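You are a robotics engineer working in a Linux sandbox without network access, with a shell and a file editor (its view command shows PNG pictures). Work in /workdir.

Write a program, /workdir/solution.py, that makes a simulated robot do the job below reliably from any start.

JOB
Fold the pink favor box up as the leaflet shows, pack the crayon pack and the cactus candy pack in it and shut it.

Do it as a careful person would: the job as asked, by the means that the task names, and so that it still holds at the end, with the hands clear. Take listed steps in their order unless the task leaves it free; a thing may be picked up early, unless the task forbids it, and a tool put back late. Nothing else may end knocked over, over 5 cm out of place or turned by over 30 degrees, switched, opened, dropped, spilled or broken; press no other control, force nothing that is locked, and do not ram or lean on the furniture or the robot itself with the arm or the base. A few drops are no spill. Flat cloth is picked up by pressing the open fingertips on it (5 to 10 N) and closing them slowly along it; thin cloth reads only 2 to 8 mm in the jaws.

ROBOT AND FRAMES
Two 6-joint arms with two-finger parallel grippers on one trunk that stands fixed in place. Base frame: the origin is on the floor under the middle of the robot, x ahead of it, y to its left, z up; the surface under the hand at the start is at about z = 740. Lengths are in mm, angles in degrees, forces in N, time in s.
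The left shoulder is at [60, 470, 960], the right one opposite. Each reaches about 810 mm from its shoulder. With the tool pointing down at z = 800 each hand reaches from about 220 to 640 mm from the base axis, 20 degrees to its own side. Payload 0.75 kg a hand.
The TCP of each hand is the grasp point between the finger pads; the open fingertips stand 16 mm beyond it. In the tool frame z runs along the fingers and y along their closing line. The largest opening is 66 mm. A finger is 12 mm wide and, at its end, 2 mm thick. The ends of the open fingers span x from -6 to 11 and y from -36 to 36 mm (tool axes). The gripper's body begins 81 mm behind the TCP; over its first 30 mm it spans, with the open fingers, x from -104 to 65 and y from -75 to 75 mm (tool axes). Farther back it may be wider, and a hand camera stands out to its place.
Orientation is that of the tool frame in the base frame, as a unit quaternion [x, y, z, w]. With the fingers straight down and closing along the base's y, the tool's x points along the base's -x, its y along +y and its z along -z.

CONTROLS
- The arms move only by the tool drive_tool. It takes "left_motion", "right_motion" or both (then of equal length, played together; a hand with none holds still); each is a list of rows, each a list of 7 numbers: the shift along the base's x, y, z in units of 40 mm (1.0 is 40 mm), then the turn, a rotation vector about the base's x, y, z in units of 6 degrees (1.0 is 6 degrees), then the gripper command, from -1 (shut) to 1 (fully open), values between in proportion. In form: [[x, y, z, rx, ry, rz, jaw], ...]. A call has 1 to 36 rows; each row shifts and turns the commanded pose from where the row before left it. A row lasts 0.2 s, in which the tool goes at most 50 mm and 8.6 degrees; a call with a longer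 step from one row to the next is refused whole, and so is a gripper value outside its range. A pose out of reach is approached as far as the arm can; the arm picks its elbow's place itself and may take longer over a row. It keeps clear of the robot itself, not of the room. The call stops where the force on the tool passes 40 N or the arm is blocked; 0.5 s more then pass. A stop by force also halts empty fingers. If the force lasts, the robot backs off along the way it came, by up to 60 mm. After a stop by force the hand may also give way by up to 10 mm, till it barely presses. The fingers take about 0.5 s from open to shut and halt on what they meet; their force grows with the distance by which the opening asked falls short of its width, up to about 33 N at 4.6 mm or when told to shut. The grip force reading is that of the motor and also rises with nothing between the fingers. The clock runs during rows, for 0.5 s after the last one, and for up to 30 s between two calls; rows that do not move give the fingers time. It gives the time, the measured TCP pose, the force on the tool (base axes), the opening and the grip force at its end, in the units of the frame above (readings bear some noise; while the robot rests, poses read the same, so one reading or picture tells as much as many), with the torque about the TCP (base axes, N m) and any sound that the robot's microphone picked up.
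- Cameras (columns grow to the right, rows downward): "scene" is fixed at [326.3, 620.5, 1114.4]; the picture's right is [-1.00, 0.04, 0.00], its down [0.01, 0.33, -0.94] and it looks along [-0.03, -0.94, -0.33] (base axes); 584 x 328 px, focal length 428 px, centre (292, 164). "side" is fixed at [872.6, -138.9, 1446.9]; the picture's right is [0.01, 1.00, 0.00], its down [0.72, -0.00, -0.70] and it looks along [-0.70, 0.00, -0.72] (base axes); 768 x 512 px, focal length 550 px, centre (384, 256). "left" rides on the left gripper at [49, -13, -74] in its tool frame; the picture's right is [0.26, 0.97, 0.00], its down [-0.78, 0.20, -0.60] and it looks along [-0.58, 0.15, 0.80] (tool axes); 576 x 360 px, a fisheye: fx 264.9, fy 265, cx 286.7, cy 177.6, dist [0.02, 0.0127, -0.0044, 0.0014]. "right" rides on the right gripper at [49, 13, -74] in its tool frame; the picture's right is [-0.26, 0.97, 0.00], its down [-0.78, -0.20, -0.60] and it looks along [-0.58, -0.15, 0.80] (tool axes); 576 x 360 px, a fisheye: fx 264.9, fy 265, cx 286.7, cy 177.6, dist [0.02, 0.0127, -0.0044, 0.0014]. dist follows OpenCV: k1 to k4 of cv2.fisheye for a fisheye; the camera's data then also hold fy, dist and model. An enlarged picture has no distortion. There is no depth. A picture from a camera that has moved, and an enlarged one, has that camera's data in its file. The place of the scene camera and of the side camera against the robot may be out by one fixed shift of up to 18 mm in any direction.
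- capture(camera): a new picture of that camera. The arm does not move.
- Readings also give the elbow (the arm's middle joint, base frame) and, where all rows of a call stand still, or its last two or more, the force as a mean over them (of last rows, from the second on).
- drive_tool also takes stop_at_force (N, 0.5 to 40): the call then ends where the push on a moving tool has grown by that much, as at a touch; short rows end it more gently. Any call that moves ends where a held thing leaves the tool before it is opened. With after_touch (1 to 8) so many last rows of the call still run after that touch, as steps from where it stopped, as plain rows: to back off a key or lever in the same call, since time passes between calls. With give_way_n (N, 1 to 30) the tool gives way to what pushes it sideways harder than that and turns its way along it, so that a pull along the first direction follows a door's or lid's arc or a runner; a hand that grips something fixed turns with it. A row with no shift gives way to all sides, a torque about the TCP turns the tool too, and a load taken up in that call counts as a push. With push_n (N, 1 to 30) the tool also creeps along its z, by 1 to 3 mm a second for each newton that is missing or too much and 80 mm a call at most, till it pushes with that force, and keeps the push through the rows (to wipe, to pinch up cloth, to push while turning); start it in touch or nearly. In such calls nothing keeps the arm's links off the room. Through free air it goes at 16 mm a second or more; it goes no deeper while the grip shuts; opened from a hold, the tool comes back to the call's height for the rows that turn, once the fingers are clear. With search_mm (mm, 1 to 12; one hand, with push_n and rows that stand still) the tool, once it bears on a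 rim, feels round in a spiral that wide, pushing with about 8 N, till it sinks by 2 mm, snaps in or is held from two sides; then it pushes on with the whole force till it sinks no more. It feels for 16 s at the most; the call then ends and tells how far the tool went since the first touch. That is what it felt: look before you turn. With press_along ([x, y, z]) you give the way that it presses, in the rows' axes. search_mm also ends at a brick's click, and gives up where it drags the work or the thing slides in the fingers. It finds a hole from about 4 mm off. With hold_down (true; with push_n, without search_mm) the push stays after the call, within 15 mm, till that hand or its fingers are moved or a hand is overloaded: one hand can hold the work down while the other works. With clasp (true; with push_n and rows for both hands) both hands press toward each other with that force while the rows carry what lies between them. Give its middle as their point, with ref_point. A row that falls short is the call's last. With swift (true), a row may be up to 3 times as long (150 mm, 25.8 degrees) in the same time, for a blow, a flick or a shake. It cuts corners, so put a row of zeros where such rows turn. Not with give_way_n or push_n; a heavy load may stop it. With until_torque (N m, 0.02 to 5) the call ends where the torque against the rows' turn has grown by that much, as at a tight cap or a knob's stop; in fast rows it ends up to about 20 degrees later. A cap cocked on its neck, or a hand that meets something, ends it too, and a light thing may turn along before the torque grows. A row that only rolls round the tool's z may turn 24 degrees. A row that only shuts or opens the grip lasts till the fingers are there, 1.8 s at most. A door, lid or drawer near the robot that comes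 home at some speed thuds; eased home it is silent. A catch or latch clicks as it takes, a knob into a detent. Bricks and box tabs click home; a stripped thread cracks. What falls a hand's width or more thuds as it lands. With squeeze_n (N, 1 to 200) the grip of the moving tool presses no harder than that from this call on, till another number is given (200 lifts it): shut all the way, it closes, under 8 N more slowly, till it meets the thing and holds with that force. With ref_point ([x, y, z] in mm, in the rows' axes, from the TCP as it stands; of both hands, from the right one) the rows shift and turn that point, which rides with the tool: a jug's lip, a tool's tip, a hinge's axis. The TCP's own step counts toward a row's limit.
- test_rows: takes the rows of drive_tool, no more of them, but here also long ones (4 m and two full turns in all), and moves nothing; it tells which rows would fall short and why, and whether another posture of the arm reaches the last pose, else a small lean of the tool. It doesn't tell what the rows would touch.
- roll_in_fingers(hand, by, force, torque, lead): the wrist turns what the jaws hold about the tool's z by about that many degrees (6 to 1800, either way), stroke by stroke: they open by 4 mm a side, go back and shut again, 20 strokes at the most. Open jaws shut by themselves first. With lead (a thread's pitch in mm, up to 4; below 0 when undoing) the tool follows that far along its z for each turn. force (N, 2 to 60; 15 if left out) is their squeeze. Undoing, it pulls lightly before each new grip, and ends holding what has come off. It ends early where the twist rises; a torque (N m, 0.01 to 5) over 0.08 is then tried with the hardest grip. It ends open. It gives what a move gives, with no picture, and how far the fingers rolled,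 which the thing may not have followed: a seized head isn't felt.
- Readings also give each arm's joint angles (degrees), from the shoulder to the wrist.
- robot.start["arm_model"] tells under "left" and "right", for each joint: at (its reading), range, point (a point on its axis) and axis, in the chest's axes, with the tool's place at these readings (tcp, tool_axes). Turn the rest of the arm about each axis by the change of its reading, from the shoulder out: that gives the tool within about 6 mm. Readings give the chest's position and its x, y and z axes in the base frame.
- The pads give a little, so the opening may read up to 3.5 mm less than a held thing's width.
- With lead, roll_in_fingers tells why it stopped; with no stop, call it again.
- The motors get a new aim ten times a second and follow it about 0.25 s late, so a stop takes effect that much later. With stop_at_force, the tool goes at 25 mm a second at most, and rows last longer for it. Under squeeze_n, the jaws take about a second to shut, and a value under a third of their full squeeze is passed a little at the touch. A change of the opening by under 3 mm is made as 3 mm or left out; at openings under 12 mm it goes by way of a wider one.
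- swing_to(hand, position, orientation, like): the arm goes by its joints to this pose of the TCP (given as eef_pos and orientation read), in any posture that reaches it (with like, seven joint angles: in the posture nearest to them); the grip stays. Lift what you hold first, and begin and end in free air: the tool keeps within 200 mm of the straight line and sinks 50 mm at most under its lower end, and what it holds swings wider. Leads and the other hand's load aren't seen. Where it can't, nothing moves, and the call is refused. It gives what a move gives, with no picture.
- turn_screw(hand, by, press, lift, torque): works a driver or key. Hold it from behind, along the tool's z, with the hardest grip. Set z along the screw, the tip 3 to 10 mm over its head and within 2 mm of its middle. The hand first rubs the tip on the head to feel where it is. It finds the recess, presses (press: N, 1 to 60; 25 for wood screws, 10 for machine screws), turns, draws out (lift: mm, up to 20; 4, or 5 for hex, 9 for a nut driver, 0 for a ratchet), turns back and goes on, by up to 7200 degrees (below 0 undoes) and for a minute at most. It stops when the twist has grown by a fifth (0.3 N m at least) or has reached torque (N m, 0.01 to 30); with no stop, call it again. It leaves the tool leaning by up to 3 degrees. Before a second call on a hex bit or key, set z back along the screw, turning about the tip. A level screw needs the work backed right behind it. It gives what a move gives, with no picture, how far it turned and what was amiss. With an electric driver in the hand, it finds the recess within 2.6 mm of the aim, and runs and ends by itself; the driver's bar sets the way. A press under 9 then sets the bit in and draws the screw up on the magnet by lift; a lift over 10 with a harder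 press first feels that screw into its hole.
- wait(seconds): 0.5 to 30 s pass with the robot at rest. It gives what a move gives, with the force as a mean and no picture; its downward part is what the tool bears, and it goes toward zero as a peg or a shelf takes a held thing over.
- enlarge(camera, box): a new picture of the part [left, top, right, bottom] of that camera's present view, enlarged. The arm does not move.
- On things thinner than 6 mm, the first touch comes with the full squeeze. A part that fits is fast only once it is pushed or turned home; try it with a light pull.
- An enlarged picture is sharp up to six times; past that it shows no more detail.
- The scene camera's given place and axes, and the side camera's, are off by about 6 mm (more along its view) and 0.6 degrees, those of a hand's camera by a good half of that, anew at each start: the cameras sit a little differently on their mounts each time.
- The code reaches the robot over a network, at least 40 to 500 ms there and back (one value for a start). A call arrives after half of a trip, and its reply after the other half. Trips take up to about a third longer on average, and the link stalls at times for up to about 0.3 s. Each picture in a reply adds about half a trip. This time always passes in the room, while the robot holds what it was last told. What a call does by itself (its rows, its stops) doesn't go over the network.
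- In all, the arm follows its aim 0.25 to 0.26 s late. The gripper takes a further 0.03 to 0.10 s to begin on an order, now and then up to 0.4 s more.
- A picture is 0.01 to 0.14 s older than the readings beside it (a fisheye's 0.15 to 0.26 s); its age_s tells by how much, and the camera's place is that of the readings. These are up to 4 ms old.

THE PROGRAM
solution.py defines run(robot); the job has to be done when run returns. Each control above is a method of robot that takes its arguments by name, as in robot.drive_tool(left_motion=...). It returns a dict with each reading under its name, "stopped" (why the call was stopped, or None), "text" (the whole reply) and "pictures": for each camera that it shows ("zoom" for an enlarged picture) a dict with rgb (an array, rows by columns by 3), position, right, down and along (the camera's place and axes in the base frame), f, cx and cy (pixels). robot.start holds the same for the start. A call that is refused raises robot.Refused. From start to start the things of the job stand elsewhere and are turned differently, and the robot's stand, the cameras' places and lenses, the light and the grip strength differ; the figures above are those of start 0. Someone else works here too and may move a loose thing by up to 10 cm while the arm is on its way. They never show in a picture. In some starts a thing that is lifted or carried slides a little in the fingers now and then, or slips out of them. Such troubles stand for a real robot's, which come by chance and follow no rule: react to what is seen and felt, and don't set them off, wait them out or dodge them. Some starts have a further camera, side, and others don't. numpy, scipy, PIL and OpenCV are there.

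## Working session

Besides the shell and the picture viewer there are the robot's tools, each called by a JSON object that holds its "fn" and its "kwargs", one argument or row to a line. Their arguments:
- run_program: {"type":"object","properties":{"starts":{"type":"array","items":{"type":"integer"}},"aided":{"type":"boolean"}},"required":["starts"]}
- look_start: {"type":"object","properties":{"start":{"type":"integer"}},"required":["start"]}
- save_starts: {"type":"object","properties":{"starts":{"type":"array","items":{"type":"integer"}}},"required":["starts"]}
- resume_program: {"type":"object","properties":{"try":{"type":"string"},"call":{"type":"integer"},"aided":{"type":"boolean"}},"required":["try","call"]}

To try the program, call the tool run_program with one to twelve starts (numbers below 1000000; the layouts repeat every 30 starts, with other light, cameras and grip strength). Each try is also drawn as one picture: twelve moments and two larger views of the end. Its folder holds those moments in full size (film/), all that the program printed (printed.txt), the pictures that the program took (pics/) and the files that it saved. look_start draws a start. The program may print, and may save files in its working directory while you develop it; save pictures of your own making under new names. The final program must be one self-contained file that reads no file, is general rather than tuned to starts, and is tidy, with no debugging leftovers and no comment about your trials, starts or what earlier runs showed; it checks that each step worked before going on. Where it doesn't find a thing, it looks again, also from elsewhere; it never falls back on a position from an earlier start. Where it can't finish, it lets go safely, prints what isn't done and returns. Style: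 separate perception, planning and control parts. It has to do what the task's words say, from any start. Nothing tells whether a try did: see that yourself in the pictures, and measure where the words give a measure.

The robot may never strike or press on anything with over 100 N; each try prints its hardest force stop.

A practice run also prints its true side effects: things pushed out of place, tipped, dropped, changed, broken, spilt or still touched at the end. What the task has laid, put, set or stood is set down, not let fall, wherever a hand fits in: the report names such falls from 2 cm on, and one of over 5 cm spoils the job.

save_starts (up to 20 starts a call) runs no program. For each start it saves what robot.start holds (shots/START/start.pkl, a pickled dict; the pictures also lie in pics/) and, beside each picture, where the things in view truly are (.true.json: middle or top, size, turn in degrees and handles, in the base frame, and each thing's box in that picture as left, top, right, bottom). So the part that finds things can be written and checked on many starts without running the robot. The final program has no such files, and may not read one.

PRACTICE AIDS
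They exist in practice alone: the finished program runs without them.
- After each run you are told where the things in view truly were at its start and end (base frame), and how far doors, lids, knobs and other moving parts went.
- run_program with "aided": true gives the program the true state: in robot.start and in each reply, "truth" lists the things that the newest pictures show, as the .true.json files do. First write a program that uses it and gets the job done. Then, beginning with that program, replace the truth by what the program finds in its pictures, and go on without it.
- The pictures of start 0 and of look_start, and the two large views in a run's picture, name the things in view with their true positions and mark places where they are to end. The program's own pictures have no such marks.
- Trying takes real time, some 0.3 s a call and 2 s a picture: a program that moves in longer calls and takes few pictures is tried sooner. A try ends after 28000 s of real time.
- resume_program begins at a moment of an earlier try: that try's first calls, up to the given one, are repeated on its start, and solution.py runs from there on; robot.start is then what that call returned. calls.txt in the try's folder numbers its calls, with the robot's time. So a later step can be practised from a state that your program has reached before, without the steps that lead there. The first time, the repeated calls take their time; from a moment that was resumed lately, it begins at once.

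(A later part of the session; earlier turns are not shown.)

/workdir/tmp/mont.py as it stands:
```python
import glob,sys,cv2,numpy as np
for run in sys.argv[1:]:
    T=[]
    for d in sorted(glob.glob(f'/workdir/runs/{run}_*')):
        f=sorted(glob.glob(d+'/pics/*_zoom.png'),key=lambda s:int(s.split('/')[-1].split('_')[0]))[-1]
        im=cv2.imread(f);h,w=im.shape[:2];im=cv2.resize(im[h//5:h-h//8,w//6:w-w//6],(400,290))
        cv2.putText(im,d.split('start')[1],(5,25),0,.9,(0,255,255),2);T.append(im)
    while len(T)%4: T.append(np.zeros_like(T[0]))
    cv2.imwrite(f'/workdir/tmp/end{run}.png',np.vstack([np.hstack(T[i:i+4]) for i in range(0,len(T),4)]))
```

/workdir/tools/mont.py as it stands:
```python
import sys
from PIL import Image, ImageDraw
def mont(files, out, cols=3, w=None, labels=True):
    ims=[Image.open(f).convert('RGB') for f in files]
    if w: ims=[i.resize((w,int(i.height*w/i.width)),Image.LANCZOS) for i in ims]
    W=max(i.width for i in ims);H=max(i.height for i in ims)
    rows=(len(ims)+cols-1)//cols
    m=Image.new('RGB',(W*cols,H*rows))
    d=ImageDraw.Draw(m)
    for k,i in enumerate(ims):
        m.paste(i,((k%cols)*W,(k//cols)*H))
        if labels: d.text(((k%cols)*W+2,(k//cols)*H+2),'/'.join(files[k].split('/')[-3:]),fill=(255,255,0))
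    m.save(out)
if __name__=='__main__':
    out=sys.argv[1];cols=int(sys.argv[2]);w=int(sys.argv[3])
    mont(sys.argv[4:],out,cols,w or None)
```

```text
truly, parts that move: pink favor box left inner wall turns from 90 (shut) to 0 (open) degrees: 0 at the start, 0 to 110.1 on the way, 87.1 at the end; pink favor box left wall top turns from 90 (shut) to 0 (open) degrees: 0 at the start, 0 to 98.2 on the way, 92.2 at the end; pink favor box left outer wall turns from 90 (shut) to 0 (open) degrees: -0 at the start, -0 to 90.5 on the way, 89.5 at the end; pink favor box left front ear turns from 90 (shut) to 0 (open) degrees: -0 at the start, -36.6 to 172 on the way, 89.5 at the end; pink favor box left back ear turns from 90 (shut) to 0 (open) degrees: 0 at the start, 0 to 172 on the way, 89.5 at the end; pink favor box right back ear turns from 90 (shut) to 0 (open) degrees: 0 at the start, 0 to 172 on the way, 89.5 at the end; pink favor box right inner wall turns from 90 (shut) to 0 (open) degrees: 0 at the start, 0 to 106.3 on the way, 85.8 at the end; pink favor box right wall top turns from 90 (shut) to 0 (open) degrees: 0 at the start, 0 to 98.6 on the way, 93.5 at the end

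start 2417: the program ran to its end; ended at 661 s after 394 calls; force stops 0; side effects: none; picture: runs/090_start2417/film.png
truly, at the start (base frame, mm): pink favor box middle [339.0, -16.0, 741.0], turned -123.0 degrees; crayon pack middle [413.0, 227.0, 749.0], turned 138.0 degrees; pink favor box inside top [343.0, -18.0, 743.0], turned -123.0 degrees; cactus candy pack middle [371.0, -355.0, 750.0], turned -174.0 degrees; pink favor box left front ear middle [329.0, 121.0, 741.0], turned to -0.0 degrees (shut 90.0, open 0.0); pink favor box left outer wall middle [402.0, 82.0, 741.0], turned to -0.0 degrees (shut 90.0, open 0.0); pink favor box left wall top middle [419.0, 108.0, 741.0], turned to 0.0 degrees (shut 90.0, open 0.0); pink favor box front wall middle [269.0, 30.0, 741.0], turned to 0.0 degrees (shut 90.0, open 0.0); pink favor box left inner wall middle [435.0, 133.0, 741.0], turned to 0.0 degrees (shut 90.0, open 0.0); pink favor box right lid wing middle [427.0, -188.0, 741.0], turned to 0.0 degrees (shut 90.0, open 0.0); pink favor box left back ear middle [468.0, 32.0, 741.0], turned to 0.0 degrees (shut 90.0, open 0.0); pink favor box right back ear middle [349.0, -153.0, 741.0], turned to 0.0 degrees (shut 90.0, open 0.0); pink favor box back wall middle [410.0, -61.0, 741.0], turned to -0.0 degrees (shut 90.0, open 0.0); pink favor box lid middle [479.0, -106.0, 741.0], turned to -0.0 degrees (shut 90.0, open 0.0); pink favor box tuck flap middle [545.0, -149.0, 741.0], turned to -0.0 degrees (shut 90.0, open 0.0); pink favor box right front ear middle [210.0, -63.0, 741.0], turned to -0.0 degrees (shut 90.0, open 0.0)
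truly, at the end (base frame, mm): pink favor box middle [379.0, -7.0, 741.0], turned -87.0 degrees; crayon pack middle [382.0, 29.0, 752.0], turned -178.0 degrees; pink favor box inside top [383.0, -7.0, 743.0], turned -87.0 degrees; cactus candy pack middle [382.0, -35.0, 753.0], turned -178.0 degrees; pink favor box left wall top middle [375.0, 78.0, 796.0], turned to 91.3 degrees (shut 90.0, open 0.0); pink favor box right wall top middle [384.0, -92.0, 796.0], turned to 93.6 degrees (shut 90.0, open 0.0); pink favor box right outer wall middle [384.0, -95.0, 769.0], turned to 89.5 degrees (shut 90.0, open 0.0); pink favor box left outer wall middle [374.0, 81.0, 769.0], turned to 89.5 degrees (shut 90.0, open 0.0); pink favor box right front ear middle [352.0, -94.0, 768.0], turned to 89.5 degrees (shut 90.0, open 0.0); pink favor box left inner wall middle [375.0, 74.0, 769.0], turned to 87.9 degrees (shut 90.0, open 0.0); pink favor box right inner wall middle [384.0, -88.0, 769.0], turned to 85.6 degrees (shut 90.0, open 0.0); pink favor box left front ear middle [343.0, 76.0, 768.0], turned to 89.5 degrees (shut 90.0, open 0.0); pink favor box left back ear middle [406.0, 80.0, 767.0], turned to 89.5 degrees (shut 90.0, open 0.0); pink favor box right lid wing middle [383.0, -79.0, 775.0], turned to 103.3 degrees (shut 90.0, open 0.0); pink favor box left lid wing middle [375.0, 65.0, 775.0], turned to 103.3 degrees (shut 90.0, open 0.0); pink favor box right back ear middle [415.0, -90.0, 767.0], turned to 89.5 degrees (shut 90.0, open 0.0)
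truly, parts that move: pink favor box left front ear turns from 90 (shut) to 0 (open) degrees: -0 at the start, -29.7 to 172 on the way, 89.5 at the end; pink favor box left outer wall turns from 90 (shut) to 0 (open) degrees: -0 at the start, -0 to 90.5 on the way, 89.5 at the end; pink favor box left wall top turns from 90 (shut) to 0 (open) degrees: 0 at the start, 0 to 97.8 on the way, 91.3 at the end; pink favor box front wall turns from 90 (shut) to 0 (open) degrees: 0 at the start, 0 to 147.3 on the way, 89.2 at the end; pink favor box left inner wall turns from 90 (shut) to 0 (open) degrees: 0 at the start, 0 to 109.4 on the way, 87.9 at the end; pink favor box right lid wing turns from 90 (shut) to 0 (open) degrees: 0 at the start, 0 to 172 on the way, 103.3 at the end; pink favor box left back ear turns from 90 (shut) to 0 (open) degrees: 0 at the start, 0 to 172 on the way, 89.5 at the end; pink favor box right back ear turns from 90 (shut) to 0 (open) degrees: 0 at the start, 0 to 172 on the way, 89.5 at the end

start 2418: the program ran to its end; ended at 700 s after 425 calls; force stops 0; side effects: none; picture: runs/090_start2418/film.png
truly, at the start (base frame, mm): pink favor box middle [353.0, -13.0, 741.0], turned -83.0 degrees; crayon pack middle [387.0, 340.0, 749.0], turned -47.0 degrees; pink favor box inside top [357.0, -13.0, 743.0], turned -83.0 degrees; cactus candy pack middle [365.0, -291.0, 750.0], turned -142.0 degrees; pink favor box right outer wall middle [369.0, -128.0, 741.0], turned to -0.0 degrees (shut 90.0, open 0.0); pink favor box right front ear middle [286.0, -133.0, 741.0], turned to -0.0 degrees (shut 90.0, open 0.0); pink favor box right wall top middle [373.0, -159.0, 741.0], turned to 0.0 degrees (shut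 90.0, open 0.0); pink favor box right inner wall middle [377.0, -189.0, 741.0], turned to 0.0 degrees (shut 90.0, open 0.0); pink favor box left inner wall middle [330.0, 163.0, 741.0], turned to 0.0 degrees (shut 90.0, open 0.0); pink favor box left wall top middle [334.0, 132.0, 741.0], turned to 0.0 degrees (shut 90.0, open 0.0); pink favor box left outer wall middle [338.0, 102.0, 741.0], turned to -0.0 degrees (shut 90.0, open 0.0); pink favor box right back ear middle [450.0, -111.0, 741.0], turned to 0.0 degrees (shut 90.0, open 0.0); pink favor box front wall middle [270.0, -24.0, 741.0], turned to 0.0 degrees (shut 90.0, open 0.0); pink favor box left front ear middle [257.0, 85.0, 741.0], turned to -0.0 degrees (shut 90.0, open 0.0); pink favor box left back ear middle [421.0, 106.0, 741.0], turned to 0.0 degrees (shut 90.0, open 0.0); pink favor box back wall middle [437.0, -2.0, 741.0], turned to -0.0 degrees (shut 90.0, open 0.0)
truly, at the end (base frame, mm): pink favor box middle [371.0, -7.0, 741.0], turned -91.0 degrees; crayon pack middle [370.0, 25.0, 752.0], turned -1.0 degrees; pink favor box inside top [375.0, -7.0, 743.0], turned -91.0 degrees; cactus candy pack middle [372.0, -37.0, 753.0], turned 179.0 degrees; pink favor box left wall top middle [372.0, 78.0, 796.0], turned to 90.6 degrees (shut 90.0, open 0.0); pink favor box right wall top middle [370.0, -92.0, 796.0], turned to 93.5 degrees (shut 90.0, open 0.0); pink favor box left outer wall middle [372.0, 81.0, 769.0], turned to 89.5 degrees (shut 90.0, open 0.0); pink favor box right outer wall middle [370.0, -96.0, 769.0], turned to 89.5 degrees (shut 90.0, open 0.0); pink favor box left front ear middle [340.0, 78.0, 768.0], turned to 89.5 degrees (shut 90.0, open 0.0); pink favor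 box left inner wall middle [372.0, 74.0, 769.0], turned to 88.6 degrees (shut 90.0, open 0.0); pink favor box right front ear middle [338.0, -92.0, 768.0], turned to 89.5 degrees (shut 90.0, open 0.0); pink favor box right inner wall middle [370.0, -89.0, 769.0], turned to 85.7 degrees (shut 90.0, open 0.0); pink favor box left lid wing middle [372.0, 65.0, 775.0], turned to 103.3 degrees (shut 90.0, open 0.0); pink favor box right back ear middle [401.0, -93.0, 767.0], turned to 89.5 degrees (shut 90.0, open 0.0); pink favor box right lid wing middle [370.0, -80.0, 775.0], turned to 103.3 degrees (shut 90.0, open 0.0); pink favor box left back ear middle [403.0, 77.0, 767.0], turned to 89.5 degrees (shut 90.0, open 0.0)
truly, parts that move: pink favor box right outer wall turns from 90 (shut) to 0 (open) degrees: -0 at the start, -0 to 90.7 on the way, 89.5 at the end; pink favor box right front ear turns from 90 (shut) to 0 (open) degrees: -0 at the start, -36.4 to 172 on the way, 89.5 at the end; pink favor box right wall top turns from 90 (shut) to 0 (open) degrees: 0 at the start, 0 to 98.4 on the way, 93.5 at the end; pink favor box right inner wall turns from 90 (shut) to 0 (open) degrees: 0 at the start, 0 to 109.9 on the way, 85.7 at the end; pink favor box left inner wall turns from 90 (shut) to 0 (open) degrees: 0 at the start, 0 to 110.7 on the way, 88.6 at the end; pink favor box left wall top turns from 90 (shut) to 0 (open) degrees: 0 at the start, 0 to 98.3 on the way, 90.6 at the end; pink favor box left outer wall turns from 90 (shut) to 0 (open) degrees: -0 at the start, -0 to 90.5 on the way, 89.5 at the end; pink favor box right back ear turns from 90 (shut) to 0 (open) degrees: 0 at the start, 0 to 172 on the way, 89.5 at the end

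start 2424: the program ran to its end; ended at 696 s after 325 calls; force stops 0; side effects: none; picture: runs/090_start2424/film.png
truly, at the start (base frame, mm): pink favor box middle [339.0, -63.0, 741.0], turned -66.0 degrees; crayon pack middle [383.0, 140.0, 749.0], turned 19.0 degrees; pink favor box inside top [343.0, -61.0, 743.0], turned -66.0 degrees; cactus candy pack middle [452.0, -317.0, 750.0], turned 180.0 degrees; pink favor box right inner wall middle [411.0, -225.0, 741.0], turned to 0.0 degrees (shut 90.0, open 0.0); pink favor box right wall top middle [399.0, -197.0, 741.0], turned to 0.0 degrees (shut 90.0, open 0.0); pink favor box left outer wall middle [293.0, 43.0, 741.0], turned to -0.0 degrees (shut 90.0, open 0.0); pink favor box left wall top middle [280.0, 71.0, 741.0], turned to 0.0 degrees (shut 90.0, open 0.0); pink favor box right outer wall middle [386.0, -169.0, 741.0], turned to -0.0 degrees (shut 90.0, open 0.0); pink favor box left inner wall middle [268.0, 99.0, 741.0], turned to 0.0 degrees (shut 90.0, open 0.0); pink favor box left back ear middle [371.0, 71.0, 741.0], turned to 0.0 degrees (shut 90.0, open 0.0); pink favor box left front ear middle [219.0, 4.0, 741.0], turned to -0.0 degrees (shut 90.0, open 0.0); pink favor box right back ear middle [459.0, -130.0, 741.0], turned to 0.0 degrees (shut 90.0, open 0.0); pink favor box right front ear middle [308.0, -197.0, 741.0], turned to -0.0 degrees (shut 90.0, open 0.0); favor box leaflet middle [721.0, -155.0, 873.0], turned -95.0 degrees; pink favor box back wall middle [416.0, -29.0, 741.0], turned to -0.0 degrees (shut 90.0, open 0.0)
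truly, at the end (base frame, mm): pink favor box middle [380.0, 0.0, 741.0], turned -89.0 degrees; crayon pack middle [506.0, 382.0, 749.0], turned 30.0 degrees; pink favor box inside top [384.0, 1.0, 743.0], turned -89.0 degrees; cactus candy pack middle [497.0, -390.0, 750.0], turned 149.0 degrees; pink favor box left lid wing middle [439.0, 99.0, 853.0], turned to 0.1 degrees (shut 90.0, open 0.0); pink favor box right lid wing middle [443.0, -95.0, 853.0], turned to 1.6 degrees (shut 90.0, open 0.0); pink favor box right wall top middle [382.0, -85.0, 798.0], turned to 70.0 degrees (shut 90.0, open 0.0); pink favor box left wall top middle [378.0, 86.0, 796.0], turned to 92.5 degrees (shut 90.0, open 0.0); pink favor box right outer wall middle [382.0, -88.0, 769.0], turned to 89.7 degrees (shut 90.0, open 0.0); pink favor box left outer wall middle [378.0, 89.0, 769.0], turned to 89.5 degrees (shut 90.0, open 0.0); pink favor box right front ear middle [350.0, -85.0, 768.0], turned to 89.5 degrees (shut 90.0, open 0.0); pink favor box right inner wall middle [382.0, -80.0, 772.0], turned to 107.7 degrees (shut 90.0, open 0.0); pink favor box left front ear middle [346.0, 85.0, 768.0], turned to 89.5 degrees (shut 90.0, open 0.0); pink favor box left inner wall middle [378.0, 82.0, 769.0], turned to 86.7 degrees (shut 90.0, open 0.0); pink favor box left back ear middle [411.0, 86.0, 768.0], turned to 89.5 degrees (shut 90.0, open 0.0); pink favor box right back ear middle [415.0, -84.0, 768.0], turned to 89.5 degrees (shut 90.0, open 0.0)
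truly, parts that move: pink favor box right inner wall turns from 90 (shut) to 0 (open) degrees: 0 at the start, 0 to 111.1 on the way, 107.7 at the end; pink favor box right wall top turns from 90 (shut) to 0 (open) degrees: 0 at the start, 0 to 98.6 on the way, 70 at the end; pink favor box left outer wall turns from 90 (shut) to 0 (open) degrees: -0 at the start, -0 to 90.6 on the way, 89.5 at the end; pink favor box left wall top turns from 90 (shut) to 0 (open) degrees: 0 at the start, 0 to 98 on the way, 92.5 at the end; pink favor box right outer wall turns from 90 (shut) to 0 (open) degrees: -0 at the start, -0 to 90.7 on the way, 89.7 at the end; pink favor box left inner wall turns from 90 (shut) to 0 (open) degrees: 0 at the start, 0 to 103.3 on the way, 86.7 at the end; pink favor box left back ear turns from 90 (shut) to 0 (open) degrees: 0 at the start, 0 to 172 on the way, 89.5 at the end; pink favor box left front ear turns from 90 (shut) to 0 (open) degrees: -0 at the start, -17.1 to 172 on the way, 89.5 at the end
Gave up, as the tabs have not clicked. Not done: roll the right wall in and lock it; pack the crayons; pack the candy; fold the lid's wings in; shut the lid; make sure that the wings are inside.

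start 2425: the program ran to its end; ended at 717 s after 413 calls; force stops 0; side effects: none; picture: runs/090_start2425/film.png
truly, at the start (base frame, mm): pink favor box middle [362.0, -108.0, 741.0], turned -120.0 degrees; crayon pack middle [373.0, 194.0, 749.0], turned -150.0 degrees; pink favor box inside top [366.0, -110.0, 743.0], turned -120.0 degrees; cactus candy pack middle [315.0, -571.0, 750.0], turned -165.0 degrees; pink favor box right inner wall middle [273.0, -260.0, 741.0], turned to 0.0 degrees (shut 90.0, open 0.0); pink favor box right back ear middle [378.0, -244.0, 741.0], turned to 0.0 degrees (shut 90.0, open 0.0); pink favor box right wall top middle [288.0, -234.0, 741.0], turned to 0.0 degrees (shut 90.0, open 0.0); pink favor box right outer wall middle [304.0, -208.0, 741.0], turned to -0.0 degrees (shut 90.0, open 0.0); pink favor box right lid wing middle [458.0, -276.0, 741.0], turned to 0.0 degrees (shut 90.0, open 0.0); pink favor box left front ear middle [346.0, 29.0, 741.0], turned to -0.0 degrees (shut 90.0, open 0.0); pink favor box front wall middle [290.0, -65.0, 741.0], turned to 0.0 degrees (shut 90.0, open 0.0); pink favor box left outer wall middle [421.0, -8.0, 741.0], turned to -0.0 degrees (shut 90.0, open 0.0); pink favor box left wall top middle [437.0, 19.0, 741.0], turned to 0.0 degrees (shut 90.0, open 0.0); pink favor box right front ear middle [235.0, -160.0, 741.0], turned to -0.0 degrees (shut 90.0, open 0.0); pink favor box left inner wall middle [452.0, 45.0, 741.0], turned to 0.0 degrees (shut 90.0, open 0.0); pink favor box back wall middle [435.0, -150.0, 741.0], turned to -0.0 degrees (shut 90.0, open 0.0)
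truly, at the end (base frame, mm): pink favor box middle [388.0, 6.0, 741.0], turned -86.0 degrees; crayon pack middle [387.0, 41.0, 752.0], turned -176.0 degrees; pink favor box inside top [392.0, 6.0, 743.0], turned -86.0 degrees; cactus candy pack middle [393.0, -22.0, 753.0], turned 3.0 degrees; pink favor box left wall top middle [382.0, 91.0, 796.0], turned to 92.2 degrees (shut 90.0, open 0.0); pink favor box right wall top middle [393.0, -79.0, 796.0], turned to 93.5 degrees (shut 90.0, open 0.0); pink favor box left outer wall middle [382.0, 94.0, 769.0], turned to 89.5 degrees (shut 90.0, open 0.0); pink favor box right outer wall middle [393.0, -83.0, 769.0], turned to 89.5 degrees (shut 90.0, open 0.0); pink favor box right front ear middle [361.0, -81.0, 768.0], turned to 89.5 degrees (shut 90.0, open 0.0); pink favor box left inner wall middle [382.0, 87.0, 769.0], turned to 87.1 degrees (shut 90.0, open 0.0); pink favor box left front ear middle [350.0, 89.0, 768.0], turned to 89.5 degrees (shut 90.0, open 0.0); pink favor box right inner wall middle [393.0, -75.0, 769.0], turned to 85.8 degrees (shut 90.0, open 0.0); pink favor box left back ear middle [413.0, 93.0, 767.0], turned to 89.5 degrees (shut 90.0, open 0.0); pink favor box left lid wing middle [383.0, 78.0, 775.0], turned to 103.3 degrees (shut 90.0, open 0.0); pink favor box right lid wing middle [392.0, -66.0, 775.0], turned to 103.3 degrees (shut 90.0, open 0.0); pink favor box right back ear middle [424.0, -77.0, 767.0], turned to 89.5 degrees (shut 90.0, open 0.0)
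truly, parts that move: pink favor box right inner wall turns from 90 (shut) to 0 (open) degrees: 0 at the start, 0 to 110.9 on the way, 85.8 at the end; pink favor box right back ear turns from 90 (shut) to 0 (open) degrees: 0 at the start, 0 to 172 on the way, 89.5 at the end; pink favor box right wall top turns from 90 (shut) to 0 (open) degrees: 0 at the start, 0 to 98.3 on the way, 93.5 at the end; pink favor box right outer wall turns from 90 (shut) to 0 (open) degrees: -0 at the start, -0 to 90.7 on the way, 89.5 at the end; pink favor box right lid wing turns from 90 (shut) to 0 (open) degrees: 0 at the start, 0 to 172 on the way, 103.3 at the end; pink favor box left front ear turns from 90 (shut) to 0 (open) degrees: -0 at the start, -27.9 to 172 on the way, 89.5 at the end; pink favor box front wall turns from 90 (shut) to 0 (open) degrees: 0 at the start, 0 to 146.9 on the way, 89.2 at the end; pink favor box left outer wall turns from 90 (shut) to 0 (open) degrees: -0 at the start, -0 to 90.5 on the way, 89.5 at the end
```

```bash
cd /workdir && ls && wc -l src/* && python3 tmp/mont.py 090; ls runs | tail -20
```

```text
exp
pics
runs
shots
solution.py
src
start0
tmp
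tools
  197 src/a_geometry.py
  444 src/b_perception.py
  273 src/c_control.py
  831 src/d_planning.py
 1745 total
085_start1222
085_start1225
085_start1226
085_start1227
086_start1219
087_start1219
088_start1219
089_start1219
090_start2400
090_start2402
090_start2405
090_start2406
090_start2410
090_start2415
090_start2417
090_start2418
090_start2419
090_start2424
090_start2425
090_start2428
```

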